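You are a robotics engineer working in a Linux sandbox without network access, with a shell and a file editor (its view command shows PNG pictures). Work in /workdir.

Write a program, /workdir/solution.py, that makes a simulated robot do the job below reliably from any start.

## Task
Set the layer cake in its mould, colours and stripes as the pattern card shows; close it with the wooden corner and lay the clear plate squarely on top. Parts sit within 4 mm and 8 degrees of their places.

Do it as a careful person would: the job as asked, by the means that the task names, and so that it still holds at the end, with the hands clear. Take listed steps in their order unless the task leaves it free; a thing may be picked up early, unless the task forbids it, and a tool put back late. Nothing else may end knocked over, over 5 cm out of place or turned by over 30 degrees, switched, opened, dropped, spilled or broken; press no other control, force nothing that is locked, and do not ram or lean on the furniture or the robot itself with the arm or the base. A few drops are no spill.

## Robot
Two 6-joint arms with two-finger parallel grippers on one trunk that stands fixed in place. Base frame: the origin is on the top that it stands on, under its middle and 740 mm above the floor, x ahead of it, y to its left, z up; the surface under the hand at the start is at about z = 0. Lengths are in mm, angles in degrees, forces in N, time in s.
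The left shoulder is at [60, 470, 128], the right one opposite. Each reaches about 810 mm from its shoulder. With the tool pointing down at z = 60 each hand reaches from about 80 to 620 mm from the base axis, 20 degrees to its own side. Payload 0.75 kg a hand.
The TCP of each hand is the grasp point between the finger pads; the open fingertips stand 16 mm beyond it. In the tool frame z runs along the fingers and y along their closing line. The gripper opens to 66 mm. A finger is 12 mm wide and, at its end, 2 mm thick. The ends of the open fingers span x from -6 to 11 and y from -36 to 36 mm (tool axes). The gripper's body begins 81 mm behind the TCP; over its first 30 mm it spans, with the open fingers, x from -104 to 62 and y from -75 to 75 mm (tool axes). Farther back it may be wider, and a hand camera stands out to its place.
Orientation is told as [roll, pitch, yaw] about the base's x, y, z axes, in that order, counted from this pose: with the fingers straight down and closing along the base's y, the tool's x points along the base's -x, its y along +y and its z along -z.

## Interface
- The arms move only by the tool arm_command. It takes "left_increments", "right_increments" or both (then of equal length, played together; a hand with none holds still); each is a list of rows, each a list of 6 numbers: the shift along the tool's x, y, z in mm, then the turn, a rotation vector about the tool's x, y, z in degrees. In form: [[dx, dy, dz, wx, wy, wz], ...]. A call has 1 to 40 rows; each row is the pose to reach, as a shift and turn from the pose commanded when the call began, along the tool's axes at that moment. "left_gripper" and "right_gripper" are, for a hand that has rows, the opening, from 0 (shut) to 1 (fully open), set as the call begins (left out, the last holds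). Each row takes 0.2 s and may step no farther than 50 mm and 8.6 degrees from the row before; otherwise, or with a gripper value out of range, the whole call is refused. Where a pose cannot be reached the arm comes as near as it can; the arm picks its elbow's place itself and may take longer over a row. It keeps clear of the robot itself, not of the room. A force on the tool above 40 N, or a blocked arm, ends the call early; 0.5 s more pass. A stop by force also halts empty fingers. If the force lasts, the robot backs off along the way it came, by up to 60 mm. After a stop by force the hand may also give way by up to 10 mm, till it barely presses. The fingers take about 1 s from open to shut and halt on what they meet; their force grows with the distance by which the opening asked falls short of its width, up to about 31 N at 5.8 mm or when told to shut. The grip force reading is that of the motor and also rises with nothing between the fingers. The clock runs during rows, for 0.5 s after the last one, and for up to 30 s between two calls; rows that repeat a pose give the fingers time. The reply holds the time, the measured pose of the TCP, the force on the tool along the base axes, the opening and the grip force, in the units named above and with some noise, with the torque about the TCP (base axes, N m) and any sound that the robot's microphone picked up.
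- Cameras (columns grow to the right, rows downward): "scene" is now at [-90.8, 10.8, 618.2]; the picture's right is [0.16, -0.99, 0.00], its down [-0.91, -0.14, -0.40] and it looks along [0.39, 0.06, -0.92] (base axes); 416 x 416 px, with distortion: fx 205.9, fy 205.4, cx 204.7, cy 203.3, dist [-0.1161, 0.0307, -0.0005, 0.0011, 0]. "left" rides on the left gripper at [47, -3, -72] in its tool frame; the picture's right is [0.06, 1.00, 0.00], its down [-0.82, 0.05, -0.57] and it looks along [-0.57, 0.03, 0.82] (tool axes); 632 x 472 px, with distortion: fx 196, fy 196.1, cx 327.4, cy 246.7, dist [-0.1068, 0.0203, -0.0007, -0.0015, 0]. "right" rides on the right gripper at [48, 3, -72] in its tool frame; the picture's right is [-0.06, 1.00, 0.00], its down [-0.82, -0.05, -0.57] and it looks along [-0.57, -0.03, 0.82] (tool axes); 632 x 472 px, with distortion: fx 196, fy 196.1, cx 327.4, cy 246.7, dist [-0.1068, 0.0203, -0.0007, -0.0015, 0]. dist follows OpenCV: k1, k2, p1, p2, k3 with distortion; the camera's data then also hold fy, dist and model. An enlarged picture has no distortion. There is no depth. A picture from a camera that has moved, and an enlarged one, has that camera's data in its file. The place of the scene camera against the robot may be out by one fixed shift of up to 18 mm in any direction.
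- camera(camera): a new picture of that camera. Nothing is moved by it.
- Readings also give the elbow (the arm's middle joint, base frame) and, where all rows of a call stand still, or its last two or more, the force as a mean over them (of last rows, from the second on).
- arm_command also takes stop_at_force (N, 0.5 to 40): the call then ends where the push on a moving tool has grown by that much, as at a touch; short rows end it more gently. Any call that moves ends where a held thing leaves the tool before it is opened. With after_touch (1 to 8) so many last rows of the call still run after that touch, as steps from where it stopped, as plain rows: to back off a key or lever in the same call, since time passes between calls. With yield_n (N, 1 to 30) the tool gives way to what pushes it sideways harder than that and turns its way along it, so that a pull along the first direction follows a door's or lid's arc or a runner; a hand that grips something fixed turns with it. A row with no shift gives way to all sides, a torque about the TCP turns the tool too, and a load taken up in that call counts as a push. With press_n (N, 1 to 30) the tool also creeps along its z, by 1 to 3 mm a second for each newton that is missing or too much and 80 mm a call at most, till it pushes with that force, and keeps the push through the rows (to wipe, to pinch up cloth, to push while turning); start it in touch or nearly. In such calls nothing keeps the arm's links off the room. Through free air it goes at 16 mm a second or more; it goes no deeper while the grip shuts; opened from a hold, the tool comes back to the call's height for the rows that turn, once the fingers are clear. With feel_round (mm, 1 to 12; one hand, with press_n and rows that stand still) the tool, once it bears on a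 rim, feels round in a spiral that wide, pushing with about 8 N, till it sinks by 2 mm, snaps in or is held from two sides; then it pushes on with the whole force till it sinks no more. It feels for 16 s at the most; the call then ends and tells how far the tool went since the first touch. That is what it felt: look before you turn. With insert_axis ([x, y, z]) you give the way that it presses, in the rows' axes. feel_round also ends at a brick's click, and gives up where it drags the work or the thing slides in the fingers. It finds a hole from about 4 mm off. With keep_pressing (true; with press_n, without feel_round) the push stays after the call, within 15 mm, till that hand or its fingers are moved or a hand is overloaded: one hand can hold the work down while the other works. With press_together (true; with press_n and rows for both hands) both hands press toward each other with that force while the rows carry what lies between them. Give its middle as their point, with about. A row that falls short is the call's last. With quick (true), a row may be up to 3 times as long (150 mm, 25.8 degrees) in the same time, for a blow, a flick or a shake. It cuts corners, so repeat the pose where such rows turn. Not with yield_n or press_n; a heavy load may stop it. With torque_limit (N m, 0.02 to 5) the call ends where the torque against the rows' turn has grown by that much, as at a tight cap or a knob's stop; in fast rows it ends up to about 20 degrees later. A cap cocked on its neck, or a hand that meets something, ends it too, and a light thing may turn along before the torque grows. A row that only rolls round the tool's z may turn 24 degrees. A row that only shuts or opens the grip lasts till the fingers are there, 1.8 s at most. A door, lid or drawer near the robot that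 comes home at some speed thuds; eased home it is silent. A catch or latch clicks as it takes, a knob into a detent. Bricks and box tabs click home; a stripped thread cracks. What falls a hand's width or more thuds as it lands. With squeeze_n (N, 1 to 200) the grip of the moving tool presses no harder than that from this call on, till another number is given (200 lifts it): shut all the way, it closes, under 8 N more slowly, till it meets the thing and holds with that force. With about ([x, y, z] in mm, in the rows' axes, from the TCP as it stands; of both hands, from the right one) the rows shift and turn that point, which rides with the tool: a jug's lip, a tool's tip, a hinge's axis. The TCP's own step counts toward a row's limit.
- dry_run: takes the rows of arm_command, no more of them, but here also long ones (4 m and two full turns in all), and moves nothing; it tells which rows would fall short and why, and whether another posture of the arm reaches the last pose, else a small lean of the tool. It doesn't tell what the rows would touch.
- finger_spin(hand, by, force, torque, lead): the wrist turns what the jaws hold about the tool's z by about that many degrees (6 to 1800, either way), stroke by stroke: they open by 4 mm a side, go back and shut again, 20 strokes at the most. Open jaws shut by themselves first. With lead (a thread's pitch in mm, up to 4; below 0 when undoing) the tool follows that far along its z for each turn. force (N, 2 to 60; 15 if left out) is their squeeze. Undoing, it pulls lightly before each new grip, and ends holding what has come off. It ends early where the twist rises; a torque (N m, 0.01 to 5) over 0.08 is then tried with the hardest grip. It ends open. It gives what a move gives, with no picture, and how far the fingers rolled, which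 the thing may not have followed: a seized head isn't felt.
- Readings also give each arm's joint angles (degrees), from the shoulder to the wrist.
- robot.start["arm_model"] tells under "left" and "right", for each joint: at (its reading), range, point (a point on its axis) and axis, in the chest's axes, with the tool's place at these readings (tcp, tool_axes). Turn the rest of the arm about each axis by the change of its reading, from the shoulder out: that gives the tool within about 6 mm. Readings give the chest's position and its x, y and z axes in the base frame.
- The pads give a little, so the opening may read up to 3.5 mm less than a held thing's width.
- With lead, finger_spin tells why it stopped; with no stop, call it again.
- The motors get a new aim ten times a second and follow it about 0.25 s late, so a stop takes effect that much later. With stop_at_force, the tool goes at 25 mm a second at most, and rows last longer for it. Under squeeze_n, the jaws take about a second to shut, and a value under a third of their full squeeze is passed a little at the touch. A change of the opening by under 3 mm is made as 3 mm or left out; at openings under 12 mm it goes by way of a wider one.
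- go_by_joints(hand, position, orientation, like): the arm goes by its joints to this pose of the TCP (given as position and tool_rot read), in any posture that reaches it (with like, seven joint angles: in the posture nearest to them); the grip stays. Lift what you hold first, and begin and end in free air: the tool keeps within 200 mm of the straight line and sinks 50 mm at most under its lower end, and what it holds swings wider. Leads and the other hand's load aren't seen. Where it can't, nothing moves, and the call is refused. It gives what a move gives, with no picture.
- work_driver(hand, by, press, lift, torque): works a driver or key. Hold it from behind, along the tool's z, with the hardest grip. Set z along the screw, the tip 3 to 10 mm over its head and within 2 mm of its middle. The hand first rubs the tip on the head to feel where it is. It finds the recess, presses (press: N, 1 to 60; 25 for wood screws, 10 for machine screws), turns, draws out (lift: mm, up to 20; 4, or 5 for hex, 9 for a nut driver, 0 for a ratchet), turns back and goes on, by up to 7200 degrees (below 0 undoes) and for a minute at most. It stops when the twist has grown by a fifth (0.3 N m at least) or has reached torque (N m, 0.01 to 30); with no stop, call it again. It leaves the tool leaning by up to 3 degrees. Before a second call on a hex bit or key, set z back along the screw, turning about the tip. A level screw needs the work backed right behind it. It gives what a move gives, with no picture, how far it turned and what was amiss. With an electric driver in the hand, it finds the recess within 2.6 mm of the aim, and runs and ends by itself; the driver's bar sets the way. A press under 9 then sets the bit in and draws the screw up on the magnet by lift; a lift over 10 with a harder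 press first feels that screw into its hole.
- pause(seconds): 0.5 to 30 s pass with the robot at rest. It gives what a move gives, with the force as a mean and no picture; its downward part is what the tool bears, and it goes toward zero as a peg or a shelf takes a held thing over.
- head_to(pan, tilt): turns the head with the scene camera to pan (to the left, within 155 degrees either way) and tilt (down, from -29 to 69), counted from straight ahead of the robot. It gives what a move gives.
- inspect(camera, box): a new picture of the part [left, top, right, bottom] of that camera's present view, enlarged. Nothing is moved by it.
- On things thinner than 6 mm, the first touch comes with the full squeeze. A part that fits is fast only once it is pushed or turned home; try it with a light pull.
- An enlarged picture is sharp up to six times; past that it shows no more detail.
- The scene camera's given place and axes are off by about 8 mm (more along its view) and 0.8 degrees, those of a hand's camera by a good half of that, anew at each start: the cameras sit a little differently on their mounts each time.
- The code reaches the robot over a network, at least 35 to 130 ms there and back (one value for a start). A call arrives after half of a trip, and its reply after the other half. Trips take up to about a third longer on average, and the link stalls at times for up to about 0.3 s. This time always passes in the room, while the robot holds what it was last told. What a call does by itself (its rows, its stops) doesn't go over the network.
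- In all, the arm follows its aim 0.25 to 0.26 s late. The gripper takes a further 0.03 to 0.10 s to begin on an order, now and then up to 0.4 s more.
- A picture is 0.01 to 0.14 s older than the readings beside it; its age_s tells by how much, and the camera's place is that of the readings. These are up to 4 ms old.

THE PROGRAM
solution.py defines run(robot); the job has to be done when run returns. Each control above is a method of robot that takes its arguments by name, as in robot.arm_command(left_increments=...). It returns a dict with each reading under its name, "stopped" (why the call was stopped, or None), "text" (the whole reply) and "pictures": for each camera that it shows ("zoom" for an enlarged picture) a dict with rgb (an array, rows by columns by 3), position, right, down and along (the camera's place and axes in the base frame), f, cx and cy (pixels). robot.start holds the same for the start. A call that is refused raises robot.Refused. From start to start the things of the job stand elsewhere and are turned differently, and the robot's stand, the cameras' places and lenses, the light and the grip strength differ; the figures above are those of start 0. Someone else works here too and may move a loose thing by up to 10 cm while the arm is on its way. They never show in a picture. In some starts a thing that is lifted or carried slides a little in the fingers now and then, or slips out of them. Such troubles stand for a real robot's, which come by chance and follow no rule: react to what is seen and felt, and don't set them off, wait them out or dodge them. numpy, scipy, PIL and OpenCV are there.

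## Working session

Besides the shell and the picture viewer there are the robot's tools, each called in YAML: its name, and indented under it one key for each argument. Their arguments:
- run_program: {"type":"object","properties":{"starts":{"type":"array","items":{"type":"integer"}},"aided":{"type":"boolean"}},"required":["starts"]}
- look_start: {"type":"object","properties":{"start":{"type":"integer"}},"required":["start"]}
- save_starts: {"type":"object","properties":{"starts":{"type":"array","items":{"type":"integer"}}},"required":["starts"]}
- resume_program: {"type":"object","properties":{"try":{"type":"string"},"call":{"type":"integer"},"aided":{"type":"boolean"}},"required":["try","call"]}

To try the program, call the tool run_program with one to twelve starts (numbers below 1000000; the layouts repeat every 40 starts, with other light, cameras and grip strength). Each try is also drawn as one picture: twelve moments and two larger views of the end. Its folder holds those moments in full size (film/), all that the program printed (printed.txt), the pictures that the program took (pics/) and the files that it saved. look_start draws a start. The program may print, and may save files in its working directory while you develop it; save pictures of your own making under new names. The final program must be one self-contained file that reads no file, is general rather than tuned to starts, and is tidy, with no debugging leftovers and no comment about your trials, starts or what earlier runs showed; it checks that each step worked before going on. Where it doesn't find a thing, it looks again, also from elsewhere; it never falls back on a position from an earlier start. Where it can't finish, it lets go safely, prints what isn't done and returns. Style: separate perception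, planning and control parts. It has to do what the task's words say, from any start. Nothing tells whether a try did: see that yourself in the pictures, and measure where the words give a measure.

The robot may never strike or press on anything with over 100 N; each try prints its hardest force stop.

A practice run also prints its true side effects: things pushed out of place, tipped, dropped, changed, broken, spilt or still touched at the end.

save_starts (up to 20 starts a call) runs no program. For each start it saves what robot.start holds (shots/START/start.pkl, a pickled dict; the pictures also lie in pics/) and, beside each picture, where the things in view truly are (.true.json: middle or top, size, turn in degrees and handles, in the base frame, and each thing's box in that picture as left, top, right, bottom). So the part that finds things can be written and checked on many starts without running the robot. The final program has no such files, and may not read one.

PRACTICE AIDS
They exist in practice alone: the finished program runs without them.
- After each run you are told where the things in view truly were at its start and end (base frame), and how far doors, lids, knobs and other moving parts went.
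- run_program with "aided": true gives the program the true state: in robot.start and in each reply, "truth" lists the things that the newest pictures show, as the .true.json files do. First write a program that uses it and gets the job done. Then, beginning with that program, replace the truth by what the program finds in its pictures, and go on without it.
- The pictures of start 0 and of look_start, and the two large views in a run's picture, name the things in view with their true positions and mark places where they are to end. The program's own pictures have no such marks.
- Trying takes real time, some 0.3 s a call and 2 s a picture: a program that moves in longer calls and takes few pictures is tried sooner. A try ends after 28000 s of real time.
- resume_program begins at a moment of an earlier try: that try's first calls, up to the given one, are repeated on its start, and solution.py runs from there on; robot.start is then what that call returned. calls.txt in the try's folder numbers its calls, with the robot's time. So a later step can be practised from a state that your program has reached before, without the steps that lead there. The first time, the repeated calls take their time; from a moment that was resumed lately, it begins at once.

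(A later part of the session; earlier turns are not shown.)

```bash
cd /workdir; cat src/10_geometry.py src/20_things.py src/30_fit.py
```

```text
"""Sets the layer cake in its mould as the card shows, closes it with the wooden corner and lays the plate on top.

The scene camera reads the card and finds the things. As the arms are soft, each hand's camera then fits the
things' edges to tell where that hand truly is. After each mishap the whole table is looked at anew.
"""

import copy
from collections import Counter, namedtuple
from itertools import product

import cv2
import numpy as np
from scipy.linalg import block_diag
from scipy.ndimage import gaussian_filter1d
from scipy.optimize import linear_sum_assignment
from scipy.spatial import ConvexHull
from scipy.spatial.transform import Rotation


# ----------------------------------------------------------------------------------------------
# Geometry: poses are 4 x 4 matrices, lengths are in mm, angles in degrees
# ----------------------------------------------------------------------------------------------

RAD = np.pi / 180
DOWN = np.diag([-1.0, 1.0, -1.0, 1.0])


def shift(x=0.0, y=0.0, z=0.0):
    pose = np.eye(4)
    pose[:3, 3] = x, y, z
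    return pose


def turn(x=0.0, y=0.0, z=0.0):
    pose = np.eye(4)
    pose[:3, :3] = Rotation.from_rotvec([x, y, z], degrees=True).as_matrix()
    return pose


def flat(x, y, z, yaw):
    return shift(x, y, z) @ turn(z=yaw)


def raised(pose, height):
    return shift(z=height) @ pose


def inv(pose):
    return np.linalg.inv(pose)


def apply(pose, points):
    return np.asarray(points, float) @ pose[:3, :3].T + pose[:3, 3]


def nudged(pose, step):
    """The pose shifted by step[:3] and turned about its own origin by step[3:], in outer axes."""
    out = turn(*step[3:]) @ pose
    out[:3, 3] = pose[:3, 3] + step[:3]
    return out


def step_between(a, b):
    """The step with nudged(a, step) == b."""
    spin = Rotation.from_matrix(b[:3, :3] @ a[:3, :3].T).as_rotvec(degrees=True)
    return np.r_[b[:3, 3] - a[:3, 3], spin]


def yaw_of(pose):
    return np.degrees(np.arctan2(pose[1, 0] - pose[0, 1], pose[0, 0] + pose[1, 1]))


def lean_of(pose):
    return np.degrees(np.arccos(min(1.0, abs(pose[2, 2]))))


def wrap(angle, period=360.0):
    return (angle + period / 2) % period - period / 2


def norm(vector):
    return float(np.linalg.norm(vector))


def skew(vector):
    x, y, z = vector
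    return np.array([[0.0, -z, y], [z, 0.0, -x], [-y, x, 0.0]])


def lever(arm):
    """Turns a step about one point into the same step about the point that lies arm from it."""
    matrix = np.eye(6)
    matrix[:3, 3:] = -skew(arm) * RAD
    return matrix


class Trouble(Exception):
    """A step didn't work; the message tells how."""


class Chain:
    """The kinematics of an arm, from the model that the robot gives."""

    def __init__(self, model, chest):
        self.turning = [k for k, (low, high) in enumerate(model["range"]) if high > low]
        self.rest, self.limits, points, axes = (np.array(model[key], float)[self.turning]
                                                for key in ("at", "range", "point", "axis"))
        self.points = points + chest
        self.axes = axes / np.linalg.norm(axes, axis=1, keepdims=True)
        self.skews = np.array([skew(axis) for axis in self.axes])
        self.tool = shift(*np.add(model["tcp"], chest))
        self.tool[:3, :3] = Rotation.from_matrix(np.array(model["tool_axes"]).T).as_matrix()
        self.length = norm(self.points[2] - self.points[1]) + norm(self.points[4] - self.points[2])
        self.wrist_length = norm(self.tool[:3, 3] - self.points[4])

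    def forward(self, joints):
        """The tool's pose, and its step for a degree of each joint."""
        angles = ((joints - self.rest) * RAD)[:, None, None]
        spins = np.eye(3) + np.sin(angles) * self.skews + (1 - np.cos(angles)) * self.skews @ self.skews
        pose, axes, points = np.eye(4), np.empty((6, 3)), np.empty((6, 3))
        for k, (spin, point) in enumerate(zip(spins, self.points)):
            axes[k], points[k] = pose[:3, :3] @ self.axes[k], pose[:3, :3] @ point + pose[:3, 3]
            pose[:3, 3] = points[k] - pose[:3, :3] @ spin @ point
            pose[:3, :3] = pose[:3, :3] @ spin
        pose = pose @ self.tool
        return pose, np.vstack([np.cross(axes, pose[:3, 3] - points).T * RAD, axes.T])

    def solve(self, pose, seed=None):
        """The joint angles for a pose of the tool, or None."""
        joints = np.array(self.rest if seed is None else seed)
        for _ in range(25):
            now, jacobian = self.forward(joints)
            miss = step_between(now, pose)
            if np.abs(miss).max() < 0.002:
                return wrap(joints)
            change = np.linalg.solve(jacobian.T @ jacobian + 1e-4 * np.eye(6), jacobian.T @ miss)
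            change[:5] /= max(1.0, np.abs(change[:5]).max() / 20)
            joints = joints + change
        return None

    def room(self, joints):
        """How many degrees the joints are clear of their limits."""
        return float(min((joints - self.limits[:, 0]).min(), (self.limits[:, 1] - joints).min()))

    def radius(self, pose):
        """The tool's level distance from the shoulder."""
        return norm((pose[:3, 3] - self.points[1])[:2])


# ----------------------------------------------------------------------------------------------
# The things of the job. The mould's axes: x toward its back wall, y toward its left wall.
# ----------------------------------------------------------------------------------------------

BLOCK, BLOCK_HEIGHT = 27.0, 40.0
STRIPE_FROM, STRIPE_TO = 3.24, 7.02     # the cream layers, from a block's middle
PITCH = 27.6                            # from block to block in the cake
TRAY_TOP = 7.0
SLAB_HALF, SLAB_FOOT, FLOOR = 89.7, 4.5, 26.0
WALL_INSIDE, WALL_OUTSIDE, WALL_END, WALL_TOP = 56.2, 71.9, 73.4, 52.0
LEG_LENGTH, LEG_WIDTH, LEG_HEIGHT = 111.0, 17.9, 26.0
HOLES = np.array([(88.3, -LEG_WIDTH / 2, 0), (-LEG_WIDTH / 2, 88.3, 0)])  # from the wooden corner's inner angle
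HOLE_RADIUS = 3.7
CORNER_SEAT = shift(-55.6, -55.6, FLOOR)  # the wooden corner's pose in the closed mould
PIN_RADIUS, PIN_TOP = 3.0, 47.0
PLATE_HALF, PLATE_THICKNESS = 56.5, 4.0
PLATE_SEAT = shift(z=FLOOR + BLOCK_HEIGHT)
KNOB_RADIUS, KNOB_MIDDLE, KNOB_TOP = 9.0, 16.5, 29.0
OPENING = 66.0
CARRY_HEIGHT = 86.0                     # of the underside of what is carried
CELLS = list(product(range(4), repeat=2))  # (row from the back, column from the left)

TABLE, WHITE, STEEL, BLACK = (74, 122, 119), (195, 195, 190), (150, 150, 148), (38, 40, 40)
WOOD, CREAM = (196, 155, 95), (220, 205, 152)
CAKE = {"red": (168, 56, 53), "orange": (203, 117, 47), "green": (75, 135, 52), "purple": (92, 62, 135)}


# ----------------------------------------------------------------------------------------------
# Perception, part 1: shapes, and fitting their edges to a picture
# ----------------------------------------------------------------------------------------------

class Solid:
    """A convex piece of a thing. Its paint is a colour, or a function of points on it."""

    def __init__(self, corners, paint):
        self.corners = np.array(corners, float)
        self.planes = np.unique(ConvexHull(self.corners).equations.round(5), axis=0)
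        self.paint = paint


def box_corners(low, high):
    return [(x, y, z) for x in (low[0], high[0]) for y in (low[1], high[1]) for z in (low[2], high[2])]


def outline(ring, bottom, top):
    """The edges of an upright prism."""
    edges = []
    for a, b in zip(ring, ring[1:] + ring[:1]):
        edges += [((*a, top), (*b, top)), ((*a, bottom), (*b, bottom)), ((*a, bottom), (*a, top))]
    return edges


def square(half_x, half_y):
    return [(-half_x, -half_y), (half_x, -half_y), (half_x, half_y), (-half_x, half_y)]


def circle(radius, count, middle=(0.0, 0.0)):
    angles = np.arange(count) * 2 * np.pi / count
    return [(middle[0] + radius * np.cos(angle), middle[1] + radius * np.sin(angle)) for angle in angles]


class Body:
    """A rigid thing: its solids, the edges to be looked for, and its pose as far as it is known.

    Its gloss, from 0 to 1, is how much it takes on the hue of what is round it.
    """

    def __init__(self, name, pose, solids, edges=(), colour=None, gloss=0.0):
        self.name = name
        self.pose = pose
        self.colour, self.gloss = colour, gloss
        self.solids = solids
        self.edges = np.array(edges, float).reshape(-1, 2, 3)
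        self.match = self.seen = 0.0
        self.doubt = None
        self.is_known = True

    @property
    def place(self):
        return self.pose[:3, 3]

    def corners(self):
        return apply(self.pose, np.vstack([solid.corners for solid in self.solids]))

    @property
    def middle(self):
        return self.corners().mean(0)

    @property
    def level(self):
        return self.corners()[:, 2].min()

    def width(self, way):
        """How thick its thinnest solid is along a way given in its own axes."""
        return min(np.ptp(solid.corners @ way) for solid in self.solids)

    def distance(self, points):
        """How near the nearest of the points comes, at the least."""
        local = apply(inv(self.pose), points)
        return min((local @ solid.planes[:, :3].T + solid.planes[:, 3]).max(1).min() for solid in self.solids)


def share_met(bodies):
    """The share of all their expected edges that the latest fit has found."""
    return sum(body.seen * body.match for body in bodies) / max(30.0, sum(body.seen for body in bodies))


def camera_pose(picture):
    pose = shift(*picture["position"])
    axes = np.array([picture["right"], picture["down"], picture["along"]]).T
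    pose[:3, :3] = Rotation.from_matrix(axes).as_matrix()
    return pose


def opponent(rgb):
    """Colour as (half the brightness, red against green, yellow against blue)."""
    return np.asarray(rgb, np.float32) @ np.float32([[0.17, 0.7, 0.35], [0.17, -0.7, 0.35], [0.17, 0, -0.7]])


class View:
    """A picture without distortion; read is where its camera is said to be, pose where it is."""

    def __init__(self, picture, gain=1.0):
        self.rgb = picture["rgb"].astype(np.float32) * np.float32(gain)
        self.colour = opponent(self.rgb)
        self.size = np.array(self.rgb.shape[1::-1])
        self.f = picture["f"]
        self.centre = np.array([picture["cx"], picture["cy"]])
        self.read = camera_pose(picture)
        self.pose = self.read.copy()
        self.doubt = self.held = None
        self.riders = {}

    def carry(self, body):
        """Notes a body that rides with the camera and may hide others."""
        self.riders[body] = inv(self.pose) @ body.pose

    def carried(self):
        for body, relative in self.riders.items():
            body.pose = self.pose @ relative
        return list(self.riders)

    def around(self, points, margin):
        """The part of the view that holds the points and a margin of so many pixels."""
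        pixels = self.project(points)
        left, top = np.clip(pixels.min(0) - margin, 0, self.size - 8).astype(int)
        right, bottom = np.clip(pixels.max(0) + margin, (left + 8, top + 8), self.size).astype(int)
        part = copy.copy(self)
        part.window = np.s_[top:bottom, left:right]
        part.rgb, part.colour = self.rgb[part.window], self.colour[part.window]
        part.size, part.centre = np.array([right - left, bottom - top]), self.centre - (left, top)
        return part

    def shrunk(self, factor):
        """The view's geometry with fewer pixels."""
        small = copy.copy(self)
        small.size = (self.size * factor).round().astype(int)
        small.f, small.centre = self.f * factor, (self.centre + 0.5) * factor - 0.5
        small.rgb = small.colour = np.empty((*small.size[::-1], 0))
        return small

    def scale(self, point):
        """Pixels to a millimetre at that point."""
        return self.f / apply(inv(self.pose), point)[2]

    def project(self, points):
        local = apply(inv(self.pose), points)
        return local[..., :2] / np.maximum(local[..., 2:], 1e-3) * self.f + self.centre

    def rays(self, pixels):
        pixels = np.asarray(pixels, float)
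        local = np.concatenate([(pixels - self.centre) / self.f, np.ones_like(pixels[..., :1])], -1)
        return local @ self.pose[:3, :3].T

    def on_level(self, pixels, z):
        rays = self.rays(pixels)
        return self.pose[:3, 3] + rays * (z - self.pose[2, 3]) / rays[..., 2:]

    def inside(self, pixels, margin=0.0):
        return ((pixels >= margin) & (pixels <= self.size - 1 - margin)).all(-1)

    def pick(self, image, pixels):
        """Values of an image at pixels given as rows by columns by 2."""
        return cv2.remap(image, pixels.astype(np.float32), None, cv2.INTER_LINEAR, borderMode=cv2.BORDER_REPLICATE)


def render(view, bodies, pixels):
    """What each pixel should show: depth, colour and the number of the body (-1: the table)."""
    rays = view.rays(pixels)
    depth = np.full(len(rays), np.inf)
    colour = np.tile(np.array(TABLE, float), (len(rays), 1))
    owner = np.full(len(rays), -1)
    for number, body in enumerate(bodies):
        origin = apply(inv(body.pose), view.pose[:3, 3])
        for solid in body.solids:
            outer = view.project(apply(body.pose, solid.corners))
            near = np.flatnonzero(((pixels >= outer.min(0)) & (pixels <= outer.max(0))).all(1))
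            if not near.size:
                continue
            local = rays[near] @ body.pose[:3, :3]
            slope = local @ solid.planes[:, :3].T
            slope[slope == 0] = 1e-12
            reach = -(solid.planes[:, :3] @ origin + solid.planes[:, 3]) / slope
            entering = np.where(slope < 0, reach, -np.inf)
            first = entering.max(1)
            hit = (first > 0) & (first < np.where(slope > 0, reach, np.inf).min(1)) & (first < depth[near])
            upward = solid.planes[entering[hit].argmax(1), :3] @ body.pose[2, :3]
            paint = solid.paint(origin + local[hit] * first[hit, None]) if callable(solid.paint) else solid.paint
            depth[near[hit]] = first[hit]
            colour[near[hit]] = np.asarray(paint) * (0.62 + 0.38 * upward[:, None])
            owner[near[hit]] = number
    return depth, colour, owner


class Marks:
    """Points on the visible edges of bodies, each with the change of colour expected across it."""

    def __init__(self, view, bodies, others=(), spacing=6.0):
        owner, local, along = [], [], []
        for number, body in enumerate(bodies):
            ends = view.project(apply(body.pose, body.edges))
            for (a, b), length in zip(body.edges, np.linalg.norm(ends[:, 1] - ends[:, 0], axis=1)):
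                count = int(np.clip(length / spacing, 1, 60))
                local.append(a + np.outer((np.arange(count) + 0.5) / count, b - a))
                along.append(np.tile((b - a) / norm(b - a), (count, 1)))
                owner += [number] * count
        self.bodies = bodies
        self.owner, self.local, self.along = np.array(owner), np.vstack(local), np.vstack(along)
        self.change = np.zeros_like(self.local)
        self.keep(view.inside(self.locate(view)[1], 4))
        points, pixels, normals = self.locate(view)
        across = np.array([-3.0, -1.0, 1.0, 3.0])
        probes = (pixels[:, None] + across[:, None] * normals[:, None]).reshape(-1, 2)
        everything = [*bodies, *others, *view.carried()]
        depth, colour, owner = render(view, everything, probes)
        depth, colour, owner = depth.reshape(-1, 4), opponent(colour).reshape(-1, 4, 3), owner.reshape(-1, 4)
        own_depth = apply(inv(view.pose), points)[:, 2]
        slack = 0.4 + 2.5 * own_depth / view.f
        in_front = depth[:, 1:3] < (own_depth - slack)[:, None]
        mine = owner[:, 1:3] == self.owner[:, None]
        hidden = in_front.all(1) | (in_front & ~mine).any(1) | ~mine.any(1)
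        clean = np.abs(colour[:, [0, 3]] - colour[:, [1, 2]]).max((1, 2)) < 6
        self.change = colour[:, 2] - colour[:, 1]
        self.keep(~hidden & clean & (np.linalg.norm(self.change, axis=1) > 12))

    def keep(self, chosen):
        self.owner, self.local = self.owner[chosen], self.local[chosen]
        self.along, self.change = self.along[chosen], self.change[chosen]

    def locate(self, view):
        """The marks in space and in the picture, and the picture's normals to their edges."""
        poses = np.array([body.pose for body in self.bodies])[self.owner]
        points = np.einsum("nij,nj->ni", poses[:, :3, :3], self.local) + poses[:, :3, 3]
        pixels = view.project(points)
        tangent = view.project(points + 0.05 * np.einsum("nij,nj->ni", poses[:, :3, :3], self.along)) - pixels
        tangent /= np.linalg.norm(tangent, axis=1, keepdims=True) + 1e-12
        return points, pixels, tangent[:, ::-1] * [-1, 1]

    def measure(self, view, reach):
        """Where the picture has each edge, within reach pixels, and how clearly (0 to 1)."""
        _, pixels, normals = self.locate(view)
        offsets = np.arange(-reach - 4, reach + 4.1, 0.5)
        line = pixels[:, None] + offsets[:, None] * normals[:, None]
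        tangent = (normals[:, ::-1] * [1, -1])[:, None]
        profile = sum(view.pick(view.colour, line + k * tangent) for k in (-1.5, 0, 1.5)) / 3
        change = self.change * (1 - np.outer([body.gloss for body in self.bodies], (0, 1, 1)))[self.owner]
        contrast = np.linalg.norm(change, axis=1)
        signal = np.einsum("nsc,nc->ns", profile, change / contrast[:, None])
        slope = gaussian_filter1d(signal, 2.0, axis=1, order=1) * 7 / contrast[:, None]
        peaks = (slope >= np.roll(slope, 1, 1)) & (slope > np.roll(slope, -1, 1)) & (np.abs(offsets) <= reach)
        worth = np.minimum(slope, 0.9) * (1 - 0.5 * (offsets / reach) ** 2) * peaks
        best = np.clip(worth.argmax(1), 1, len(offsets) - 2)
        rows = np.arange(len(best))
        before, top, after = slope[rows, best - 1], slope[rows, best], slope[rows, best + 1]
        offset = offsets[best] + 0.25 * (before - after) / np.minimum(before - 2 * top + after, -1e-6)
        clear = (worth[rows, best] > 0) * np.clip((top - 0.15) / 0.3, 0, 1) * np.minimum(contrast / 40, 1)
        return pixels + np.clip(offset, -reach, reach)[:, None] * normals, normals, clear


def fit(view, play, camera_play=0.0, others=(), reaches=(8, 5, 3, 2.5)):
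    """Moves the camera and the bodies, the keys of play, so that their edges meet the picture's.

    Each play is the doubt of a pose beforehand: three shifts and three turns, zero where fixed,
    or a matrix with such a step in each column. Each body's match becomes the share of its
    expected edges that were found, and each doubt the covariance of that pose afterwards.
    """
    bodies = list(play)
    plays = [camera_play, *play.values()]
    doubt = block_diag(*[steps if np.ndim(steps) == 2 else np.eye(6) * steps for steps in plays])
    starts = [thing.pose.copy() for thing in [view, *bodies]]
    state = np.zeros(len(doubt))
    for body in bodies:
        body.match, body.seen = 0.0, 0
    for reach in reaches:
        marks = Marks(view, bodies, others)
        if len(marks.owner) < 6:
            return
        found, normals, clear = marks.measure(view, reach)
        rows = np.arange(len(found))
        for scale in (reach / 2, reach / 3, reach / 4):
            points, pixels, _ = marks.locate(view)
            miss = ((found - pixels) * normals).sum(1)
            local = apply(inv(view.pose), points)
            pull = np.c_[normals, -(normals * local[:, :2]).sum(1) / local[:, 2]] * view.f / local[:, 2:]
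            pull = pull @ view.pose[:3, :3].T
            pivots = np.array([body.place for body in bodies])[marks.owner]
            jacobian = np.zeros((len(rows), len(bodies) + 1, 6))
            jacobian[:, 0] = -np.c_[pull, np.cross(points - view.pose[:3, 3], pull) * RAD]
            jacobian[rows, marks.owner + 1] = np.c_[pull, np.cross(points - pivots, pull) * RAD]
            jacobian = jacobian.reshape(len(rows), -1) @ doubt
            weight = clear / (1 + (miss / scale) ** 2) ** 2
            information = jacobian.T @ (jacobian * weight[:, None]) + np.eye(len(doubt))
            state += np.linalg.solve(information, jacobian.T @ (weight * miss) - state)
            for thing, start, step in zip([view, *bodies], starts, (doubt @ state).reshape(-1, 6)):
                thing.pose = nudged(start, step)
    for thing, steps in zip([view, *bodies], doubt.reshape(-1, 6, len(doubt))):
        thing.doubt = steps @ np.linalg.solve(information, steps.T)
    met = (np.abs(((found - marks.locate(view)[1]) * normals).sum(1)) < 1.2) & (clear > 0.1)
    boldness = np.minimum(np.linalg.norm(marks.change, axis=1) / 45, 1) ** 2
    for number, body in enumerate(bodies):
        body.seen = float(boldness[marks.owner == number].sum())
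        body.match = float((met * boldness)[marks.owner == number].sum() / max(body.seen, 1))


def fit_best(view, body, starts, play, others, enough=0.85):
    """Fits a body from each of the starting poses, till one does well enough, and keeps the best."""
    first = float(np.clip(3 * view.scale(body.middle), 5, 12))
    results = []
    for start in starts:
        body.pose = start
        fit(view, {body: play}, others=others, reaches=(first, 0.7 * first, 4, 2.5, 2.5))
        results.append((body.match * min(1.0, body.seen / 25), body.pose))
        if results[-1][0] > enough:
            break
    body.match, body.pose = max(results, key=lambda result: result[0])
    return body.match


def fit_jointly(views, body, play, others):
    """Fits a body to several views, each of which may be out a little; tells how well it meets them."""
    for reaches in ((8, 5), (5, 3), (3, 2.5)):
        body.doubt, probes = play @ play.T, []
        for view in views:
            fit(copy.copy(view), {body: np.linalg.cholesky(body.doubt)}, (0.4, 0.4, 0.4, 0, 0, 0), others, reaches)
            probes.append(copy.copy(body))
    body.match = share_met(probes)
    return body.match


def search(view, bodies, span, yaws=(0.0,), others=(), cells=12):
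    """The level motion of the bodies, all together, that best lays their edges on the picture's.

    It tries shifts of up to span and the given turns, and returns (score from 0 to 1, motion).
    """
    marks = Marks(view, bodies, others)
    if len(marks.owner) < 6:
        return 0.0, np.eye(4)
    marks.keep(np.linspace(0, len(marks.owner) - 1, min(len(marks.owner), 220)).astype(int))
    points, _, normals = marks.locate(view)
    middle = points.mean(0)
    pitch = span / cells
    blur = max(1.0, 0.7 * pitch * view.scale(middle))
    view = view.around(points, 2 * span * view.scale(middle) + 30)
    smooth = cv2.GaussianBlur(view.colour, (0, 0), blur)
    grid = np.mgrid[-cells:cells + 1, -cells:cells + 1, 0:1].reshape(3, -1).T * pitch
    change = marks.change / (marks.change ** 2).sum(1, keepdims=True)
    best = (-1.0, None)
    for yaw in yaws:
        spin = shift(*middle) @ turn(z=yaw) @ shift(*-middle)
        pixels = view.project(apply(spin, points)[None] + grid[:, None])
        rise = view.pick(smooth, pixels + blur * normals) - view.pick(smooth, pixels - blur * normals)
        score = (np.clip((rise * change).sum(2) / 0.45, -0.5, 1) * view.inside(pixels)).mean(1)
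        if score.max() > best[0]:
            best = float(score.max()), shift(*grid[score.argmax()]) @ spin
    return best


def align(view, bodies, others, spans):
    """Moves the camera, by up to each span in turn, till the bodies lie on the picture; tells how well they do.

    One edge may pass for another, and a slant for a shift, so it tries from several poses.
    """
    believed, fixed = view.pose, dict.fromkeys(bodies, 0.0)
    middle = np.mean([body.middle for body in bodies], axis=0)
    best = (0.0, believed)
    for span in spans:
        view.pose = believed
        yaws = (0,) if span < 10 else (-6, -3, 0, 3, 6)
        shifted = inv(search(view, bodies, span, yaws, others, cells=int(2 + span / 2.4))[1]) @ believed
        reaches = (8, 5) if span < 10 else (16, 11, 8, 5)
        slants = [turn(*slant) for slant in circle(0.5 + span / 12, 4)]
        asides = [shift(*aside) for aside in circle(min(span / 2, 14), 4)]
        for change, play in [(turn(), 0.3), (turn(), 2.0), *product(asides, [0.3]), *product(slants, [1.0])]:
            view.pose = shift(*middle) @ change @ shift(*-middle) @ shifted
            fit(view, fixed, (6, 6, 6, play, play, 2), others, reaches)
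            fit(view, fixed, (6, 6, 6, 2, 2, 2), others, (5, 3, 2.5))
            if norm(apply(believed @ inv(view.pose), middle) - middle) < 4 + 1.3 * span:
                best = max(best, (share_met(bodies), view.pose), key=lambda entry: entry[0])
            if best[0] > 0.8:
                break
        if best[0] > 0.8:
            break
    view.pose = best[1]
    return best[0]
```

```bash
cd /workdir; cat src/80_job.py | head -420
```

```text
# ----------------------------------------------------------------------------------------------
# Control, part 2: the steps of the job
# ----------------------------------------------------------------------------------------------

MOST_STEPS, MOST_MISHAPS = 60, 14
MISHAPS = (Trouble, ValueError, IndexError, cv2.error)  # the last three: a picture on which a fit breaks down


class Job:
    """The steps of the job. Each checks its outcome, and raises Trouble if that isn't as planned."""

    def __init__(self, robot):
        self.arms = [Arm(robot, side) for side in ("left", "right")]
        self.eyes = {arm: HandEye(robot, arm) for arm in self.arms}
        self.head = HeadEye(robot)
        self.scene = Scene()
        self.tries = Counter()
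        self.is_prepared = False

    # Getting about

    def travel(self, arm, goal, speed=160.0, gap=None):
        """Takes a hand straight up, till it and its load are above all things, and over to the goal."""
        for other in self.arms:
            if other is not arm:
                self.park(other)
        self.cross(arm, goal, speed, gap)

    def cross(self, arm, goal, speed=160.0, gap=None):
        lowest = arm.held_level() if arm.held else arm.tip[2, 3] - 15
        clear = self.scene.clear_height()
        start = above(arm.tip, max(0.0, clear - lowest))
        if lowest < clear - 8:
            arm.move(start, speed=70)
        extra = clear - CARRY_HEIGHT
        over = route(arm, start, raised(goal, extra))
        arm.move(*over, *([goal] if extra else []), speed=speed, gap=gap)

    def park(self, arm):
        """Takes a hand to its side, out of the other hand's way and of the scene camera's view."""
        goal = shift(230, 470 if arm.side == "left" else -470, 190) @ DOWN
        if norm(arm.tip[:3, 3] - goal[:3, 3]) > 40:
            self.cross(arm, goal)

    def look_from_above(self, place):
        """Has the arm that does it most easily hover over a place with open fingers; returns that arm."""
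        choices = [(arm, shift(*place) @ turn(z=yaw) @ turn(y=pitch) @ DOWN, (pitch / 10) ** 2 + abs(yaw) / 45)
                   for arm in self.arms if not arm.held for yaw in (0, -60, 60) for pitch in (0, -20)]
        arm, tip, cost = min(((arm, tip, cost + strain(arm, self.scene, tip, 0)) for arm, tip, cost in choices),
                             key=lambda choice: choice[2])
        if cost == np.inf:
            raise Trouble(f"no hand can look at {np.round(place)}")
        self.travel(arm, tip, gap=OPENING)
        return arm

    # Looking

    def prepare(self):
        """Parks the hands and has each camera measure where its fingers are."""
        for arm in self.arms:
            self.park(arm)
            for gap in (60, 45, 30):
                arm.grip(gap)
                if self.eyes[arm].find_fingers():
                    break
            else:
                raise Trouble(f"the {arm.side} fingers can't be made out")
        self.is_prepared = True

    def survey(self):
        """Clears the view and finds all things anew, from other angles and with a hand's camera if need be."""
        scene = self.scene
        for arm in self.arms:
            self.secure(arm)
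            self.park(arm)
            arm.drift.forget_latest()
            if arm.held:
                self.eyes[arm].check_hold(self.eyes[arm].view(wide=not arm.held.colour), [])
        for attempt in range(len(self.head.AIMS)):
            try:
                self.head.survey(scene, attempt)
            except Trouble:
                if attempt == len(self.head.AIMS) - 1:
                    raise
                continue
            if scene.unknown() or not scene.missing():
                return
        for y in (scene.mould.place[1], 200, -200, 380, -380):
            self.eyes[self.look_from_above((scene.mould.place[0] + 30, y, 160))].search(scene)
            if scene.unknown() or not scene.missing():
                return
        raise Trouble(f"the {' and the '.join(scene.missing())} can't be found")

    def look_at_block(self, arm, block, wide=False):
        eye = self.eyes[arm]
        if not eye.locate_block(eye.view(wide), self.scene, block):
            block.is_known = False
            raise Trouble(f"the {block.name} isn't where it was")

    def look_at_part(self, arm, part):
        eye = self.eyes[arm]
        if not eye.locate_part(eye.view(wide=True), self.scene, part):
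            raise Trouble(f"the {part.name} isn't where it was")

    def look_at_mould(self, arm, wide=False, anew=False, others=()):
        eye = self.eyes[arm]
        view = eye.view(wide)
        if not eye.locate_mould(view, self.scene, others):
            raise Trouble("the mould isn't where it was")
        if arm.held and not eye.check_hold(view, self.scene.set_in_mould(), anew):
            raise Trouble(f"the {arm.held.name} doesn't lie in the fingers as it did")
        return view

    def look_at_result(self, arm, thing, guesses):
        """Measures how a thing lies in the mould that should lie there as one of the guesses has it."""
        thing.pose = self.scene.mould.pose @ guesses[0]
        view = self.look_at_mould(arm, wide=not thing.colour, others=[thing])
        poses = [self.scene.mould.pose @ guess for guess in guesses]
        if not self.eyes[arm].find_in_mould(view, self.scene, thing, poses):
            raise Trouble(f"the {thing.name} isn't where it was set")
        return self.scene.in_mould(thing)

    # Taking and letting go

    def take(self, arm, thing, grasp):
        arm.held, arm.hold, arm.source = thing, inv(arm.tip) @ thing.pose, thing.pose
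        self.scene.held.add(thing)
        width = thing.width(grasp[:3, 1])
        arm.grip(0, squeeze=CAKE_SQUEEZE if thing.colour else WOOD_SQUEEZE, rows=3)
        if not width - 7 < arm.gap < width + 2:
            raise Trouble(f"the fingers didn't shut on the {thing.name}")

    def let_go(self, arm, gap, rise=18.0):
        """Opens the fingers to the gap, and fully once they have risen clear."""
        self.scene.held.discard(arm.held)
        arm.held = None
        arm.grip(gap, rows=2)
        arm.move(raised(arm.tip, rise), speed=25)
        arm.move(raised(arm.tip, 30), gap=OPENING)

    def secure(self, arm):
        """After a mishap: lets go of a thing that has hardly been lifted, or else feels whether it is still held."""
        if arm.held:
            arm.held.pose = arm.tip @ arm.hold
            if norm(arm.held.place - arm.source[:3, 3]) < 8:
                return self.let_go(arm, arm.gap + 10)
            arm.grip(0, rows=2)
            if arm.gap < 8:
                self.scene.held.discard(arm.held)
                arm.held = None

    def put_down(self, arm):
        """Sets what is held on a bare place, a block on a tray and a part on the table, or else where it was."""
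        thing, scene, eye = arm.held, self.scene, self.eyes[arm]
        tip = plan_put_down(arm, scene, thing, arm.hold)[0] if thing.colour else plan_put_back(arm, scene)
        if tip is None:
            tip = arm.source @ inv(arm.hold)
        goal = tip @ arm.hold
        self.travel(arm, raised(tip, CARRY_HEIGHT - TRAY_TOP), speed=110)
        for height in (25, 8):
            view = eye.view(wide=True)
            eye.locate_near(view, scene, tip[:3, 3])
            eye.check_hold(view, [])
            arm.move(raised(goal, height) @ inv(arm.hold), speed=60)
        arm.settle(raised(goal, 1.5) @ inv(arm.hold), within=2.0)
        self.let_go(arm, arm.gap + 16, rise=25)

    # The blocks

    def pick_block(self, transfer):
        """Comes down on a block in three stages, looking before each, and takes it gently."""
        arm, block, grasp = transfer.arm, transfer.block, transfer.grasp
        planned = block.pose
        self.travel(arm, above(block.pose @ grasp, max(35, CARRY_HEIGHT - block.level)), gap=transfer.gap)
        for height, speed in ((GRIP_DEPTH + 14, 110), (4, 50), (None, None)):
            self.look_at_block(arm, block, wide=speed == 110)
            change = step_between(planned, block.pose)
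            if norm(change[:3]) > 6 or norm(change[3:]) > 15:
                raise Trouble(f"the {block.name} lies otherwise than planned for")
            if height:
                arm.move(above(block.pose @ grasp, height), speed=speed)
        arm.settle(block.pose @ grasp, within=0.8)
        self.scene.loose.remove(block)
        self.take(arm, block, grasp)

    def set_block(self, transfer, cell):
        """Lowers the held block beside its cell, brings it up to its neighbours and lets it go."""
        arm, block, setting, scene = transfer.arm, transfer.block, transfer.setting, self.scene
        turned = setting.heading - 90 * round(yaw_of(transfer.grasp @ DOWN) / 90)

        def tip_for(height, aside=0.0):
            foot = shift(*resting_place(scene, cell) - aside, FLOOR + height) @ leaning(setting) @ turn(z=turned)
            return scene.mould.pose @ foot @ inv(arm.hold)

        self.travel(arm, tip_for(CARRY_HEIGHT - FLOOR, 4), speed=110)
        self.look_at_mould(arm, wide=True, anew=True)
        arm.move(tip_for(BLOCK_HEIGHT + 8, 4), speed=50)
        self.look_at_mould(arm, anew=True)
        arm.move(tip_for(BLOCK_HEIGHT + 4, 4), tip_for(6, 3.5), speed=50)
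        self.look_at_mould(arm)
        arm.move(tip_for(3, 1.5), speed=40)
        for _ in range(3):
            self.look_at_mould(arm)
            if arm.is_at(tip_for(0.6), 0.6, 1.0, 1.2, arm.hold[:3, 3]):
                break
            arm.settle(tip_for(0.6), 0.35, 0.8, 0.9, arm.hold[:3, 3])
        self.let_go(arm, BLOCK + 4.5)
        aimed = flat(*resting_place(scene, cell), FLOOR, turned)
        self.enter(arm, block, cell, [shift(*aside) @ aimed for aside in ((0, 0), (-3, 0), (0, -3), (-6, 0), (0, -6))])

    def enter(self, arm, block, cell, guesses):
        """Counts a block as part of the cake if it is seen to stand in its cell."""
        self.scene.cake.pop(cell, None)
        measured = self.look_at_result(arm, block, guesses)
        if not fits_cell(self.scene, block, cell):
            raise Trouble(f"the {block.name} doesn't stand as it should")
        block.pose = self.scene.mould.pose @ flat(*measured[:2, 3], FLOOR, yaw_of(measured))
        self.scene.cake[cell] = block

    def push_home(self, cell):
        """Pushes a block that stands out from its neighbours up to them, with the tips of the shut fingers."""
        scene, block = self.scene, self.scene.cake[cell]
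        for _ in range(3):
            pose = scene.in_mould(block)
            out = resting_place(scene, cell) - pose[:2, 3]
            if out.max() < 1.8 and abs(wrap(yaw_of(pose), 90)) < 4:
                return
            axis = int(out.argmax())
            arm, before, after = plan_push(self.arms, scene, cell, axis)
            if not arm:
                return
            self.travel(arm, raised(before, 55), gap=OPENING)
            self.look_at_mould(arm, wide=True)
            arm.move(raised(before, 25), speed=60)
            self.look_at_mould(arm)
            arm.grip(0, rows=3)
            arm.settle(before, within=1.0)
            arm.settle(after, within=0.4)
            arm.move(before, raised(before, 25), speed=40)
            arm.move(raised(before, 55), gap=OPENING)
            home = flat(*pose[:2, 3] + out * np.eye(2)[axis], FLOOR, 90 * round(yaw_of(pose) / 90))
            self.enter(arm, block, cell, [home, nudged(pose, step_between(pose, home) / 2), pose])

    def lay_block(self, cell):
        transfer = plan_transfer(self.arms, self.scene, cell, self.tries)
        if not transfer.arm:
            return self.relay(transfer.block)
        self.tries.update(transfer.ways)
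        self.pick_block(transfer)
        self.set_block(transfer, cell)
        self.push_home(cell)

    def relay(self, block):
        """Brings a block to a bare place on a tray, and stands it up if that can be done in one go."""
        transfer = plan_relay(self.arms, self.scene, block)
        self.pick_block(transfer)
        self.put_down(transfer.arm)
        self.survey()

    def examine(self, block):
        """Finds how a block lies by looking at it from three sides; forgets it if it can't be made out."""
        scene, views = self.scene, []
        arm = self.look_from_above((*block.middle[:2], max(scene.clear_height() + 25, block.middle[2] + 70)))
        over = arm.tip
        for aside in ((0, 60), (55, 0), (0, -60)):
            tip = shift(*(over[:3, :2] @ aside)[:2]) @ over
            arm.move(tip if strain(arm, scene, tip, 0) < np.inf else over)
            views.append(self.eyes[arm].view(wide=True))
            self.eyes[arm].locate_near(views[-1], scene, block.place)
        block.is_known = make_out_block(views, block, scene.around(block))
        if not block.is_known:
            scene.loose.remove(block)
            return
        cell = next((cell for cell in CELLS if cell not in scene.cake and fits_cell(scene, block, cell)), None)
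        if cell:
            scene.loose.remove(block)
            self.enter(arm, block, cell, [scene.in_mould(block)])
            self.push_home(cell)

    # The wooden corner and the plate

    def fetch(self, part, grasps, goal):
        """Has an arm take the wooden corner or the plate and lift it, unless one holds it; returns that arm."""
        for arm in self.arms:
            if arm.held is part:
                return arm
        arm, grasp, gap = plan_part(self.arms, self.scene, part, grasps, LEG_WIDTH, goal)
        self.travel(arm, above(part.pose @ grasp, max(45, 90 - part.level)), gap=gap)
        for height in (30, 4):
            self.look_at_part(arm, part)
            arm.move(above(part.pose @ grasp, height), speed=70)
        self.look_at_part(arm, part)
        arm.settle(part.pose @ grasp, within=0.7)
        self.take(arm, part, grasp)
        arm.move(raised(arm.tip, 25), speed=50)
        if not self.eyes[arm].check_hold(self.eyes[arm].view(wide=True), self.scene.set_in_mould(), anew=True):
            raise Trouble(f"the {part.name} hasn't come up with the fingers")
        return arm

    def close_mould(self):
        """Brings the corner in against the cake, sets its holes on the pins and lets it slide down them."""
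        scene, corner = self.scene, self.scene.corner
        if corner not in scene.held and is_on_pins(scene):
            return self.press_corner()
        arm = self.fetch(corner, corner_grasps(), corner_over_pins(PIN_TOP - FLOOR))

        def tip_for(height, aside=0.0):
            return scene.mould.pose @ corner_over_pins(height, aside) @ inv(arm.hold)

        self.travel(arm, tip_for(CARRY_HEIGHT - FLOOR, 20), speed=90)
        for height, aside in ((34, 10), (PIN_TOP - FLOOR + 3, 3)):
            self.look_at_mould(arm, wide=True, anew=True)
            arm.move(tip_for(height, aside), speed=40)
        for _ in range(4):
            self.look_at_mould(arm, wide=True)
            goal, holes = tip_for(PIN_TOP - FLOOR + 2.5), apply(arm.hold, HOLES.mean(0))
            if arm.is_at(goal, 0.45, 1.5, 1.5, holes):
                break
            arm.settle(goal, 0.3, 1.2, 1.2, holes)
        tips = apply(tip_for(0), finger_points(arm.gap))[:, 2].min()
        arm.move(raised(tip_for(0), max(FLOOR + BLOCK_HEIGHT + 1.2 - tips, PIN_TOP - FLOOR - 6)), speed=10)
        self.let_go(arm, LEG_WIDTH + 8, rise=25)
        self.check_corner(arm)

    def check_corner(self, arm):
        scene = self.scene
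        guesses = [raised(CORNER_SEAT, height) for height in (0, 7, 14, 21)]
        guesses += [corner_over_pins(height, tip=tip) for tip in (-16, -8, 6) for height in (21, 14, 7)]
        scene.closed = is_seated(self.look_at_result(arm, scene.corner, guesses), CORNER_SEAT, 3, 3.5)

    def press_corner(self):
        """Presses the corner down its pins where it is highest."""
        scene, corner = self.scene, self.scene.corner
        tops = apply(corner.pose, [(*point, LEG_HEIGHT) for point in ((75, -13), (-13, 75), (-12, -12))])
        top = tops[tops[:, 2].argmax()]
        arm = self.look_from_above(top + (0, 0, 50))
        self.check_corner(arm)
        if scene.closed:
            return
        tip = arm.tip
        tip[:3, 3] = top
        arm.move(raised(tip, 20), gap=0)
        arm.settle(raised(tip, 4), within=0.7)
        arm.press(raised(tip, FLOOR + LEG_HEIGHT - 4 - top[2]), 12.0)
        arm.move(raised(tip, 25), speed=40)
        arm.move(raised(tip, 50), gap=OPENING)
        self.check_corner(arm)

    def cover_cake(self):
        """Lays the plate squarely on the cake."""
        scene, plate = self.scene, self.scene.plate
        arm = self.fetch(plate, plate_grasps(), PLATE_SEAT)

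        def tip_for(height):
            return scene.mould.pose @ raised(PLATE_SEAT, height) @ inv(arm.hold)

        self.travel(arm, tip_for(CARRY_HEIGHT - PLATE_SEAT[2, 3]), speed=90)
        for height, within in ((9, 2.0), (4, 0.5), (0.7, 1.0)):
            self.look_at_mould(arm, wide=True)
            arm.settle(tip_for(height), within, point=arm.hold[:3, 3])
        self.let_go(arm, 2 * KNOB_RADIUS + 14, rise=15)
        guesses = [shift(*aside) @ PLATE_SEAT for aside in [(0, 0), *circle(5, 6)]]
        scene.covered = is_seated(self.look_at_result(arm, plate, guesses), PLATE_SEAT, 2.5, 4)

    # The whole

    def advance(self):
        """Takes the step that is due."""
        scene = self.scene
        cell = next((cell for cell in CELLS if cell not in scene.cake), None)
        strays = [block for block in scene.loose if scene.is_stray(block)]
        laden = [arm for arm in self.arms if arm.held and (cell or arm.held.colour)]
        if laden:
            self.put_down(laden[0])
            self.survey()
        elif scene.unknown():
            self.examine(scene.unknown()[0])
        elif strays:
            self.relay(max(strays, key=lambda block: block.middle[2]))
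        elif scene.missing():
            raise Trouble(f"the {' and the '.join(scene.missing())} can't be made out")
        elif cell:
            self.lay_block(cell)
        elif not scene.closed:
            self.close_mould()
        else:
            self.cover_cake()

    def work(self):
        """Goes on step by step till all is done, and looks at everything anew after each mishap."""
        mishaps, is_surveyed = 0, False
        for _ in range(MOST_STEPS):
            try:
                if not self.is_prepared:
                    self.prepare()
                if not is_surveyed or not self.scene.undone():
                    self.survey()
                    if not self.scene.undone():
                        return
                is_surveyed = True
                self.advance()
            except MISHAPS as trouble:
                print(f"Looking again, as {trouble}.")
                mishaps, is_surveyed = mishaps + 1, False
                if mishaps == MOST_MISHAPS:
                    return

    def withdraw(self):
        """Leaves the hands empty and clear."""
        for arm in self.arms:
            try:
                self.secure(arm)
                if arm.held:
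                    self.put_down(arm)
                self.park(arm)
            except MISHAPS as trouble:
                print(f"The {arm.side} hand stays where it is, as {trouble}.")
```

```bash
cd /workdir; cat src/80_job.py | tail -n +421
```

```text
def run(robot):
    job = Job(robot)
    job.work()
    job.withdraw()
    undone = job.scene.undone()
    print(f"Not done: {'; '.join(undone)}." if undone else "The cake is set, closed and covered.")
```

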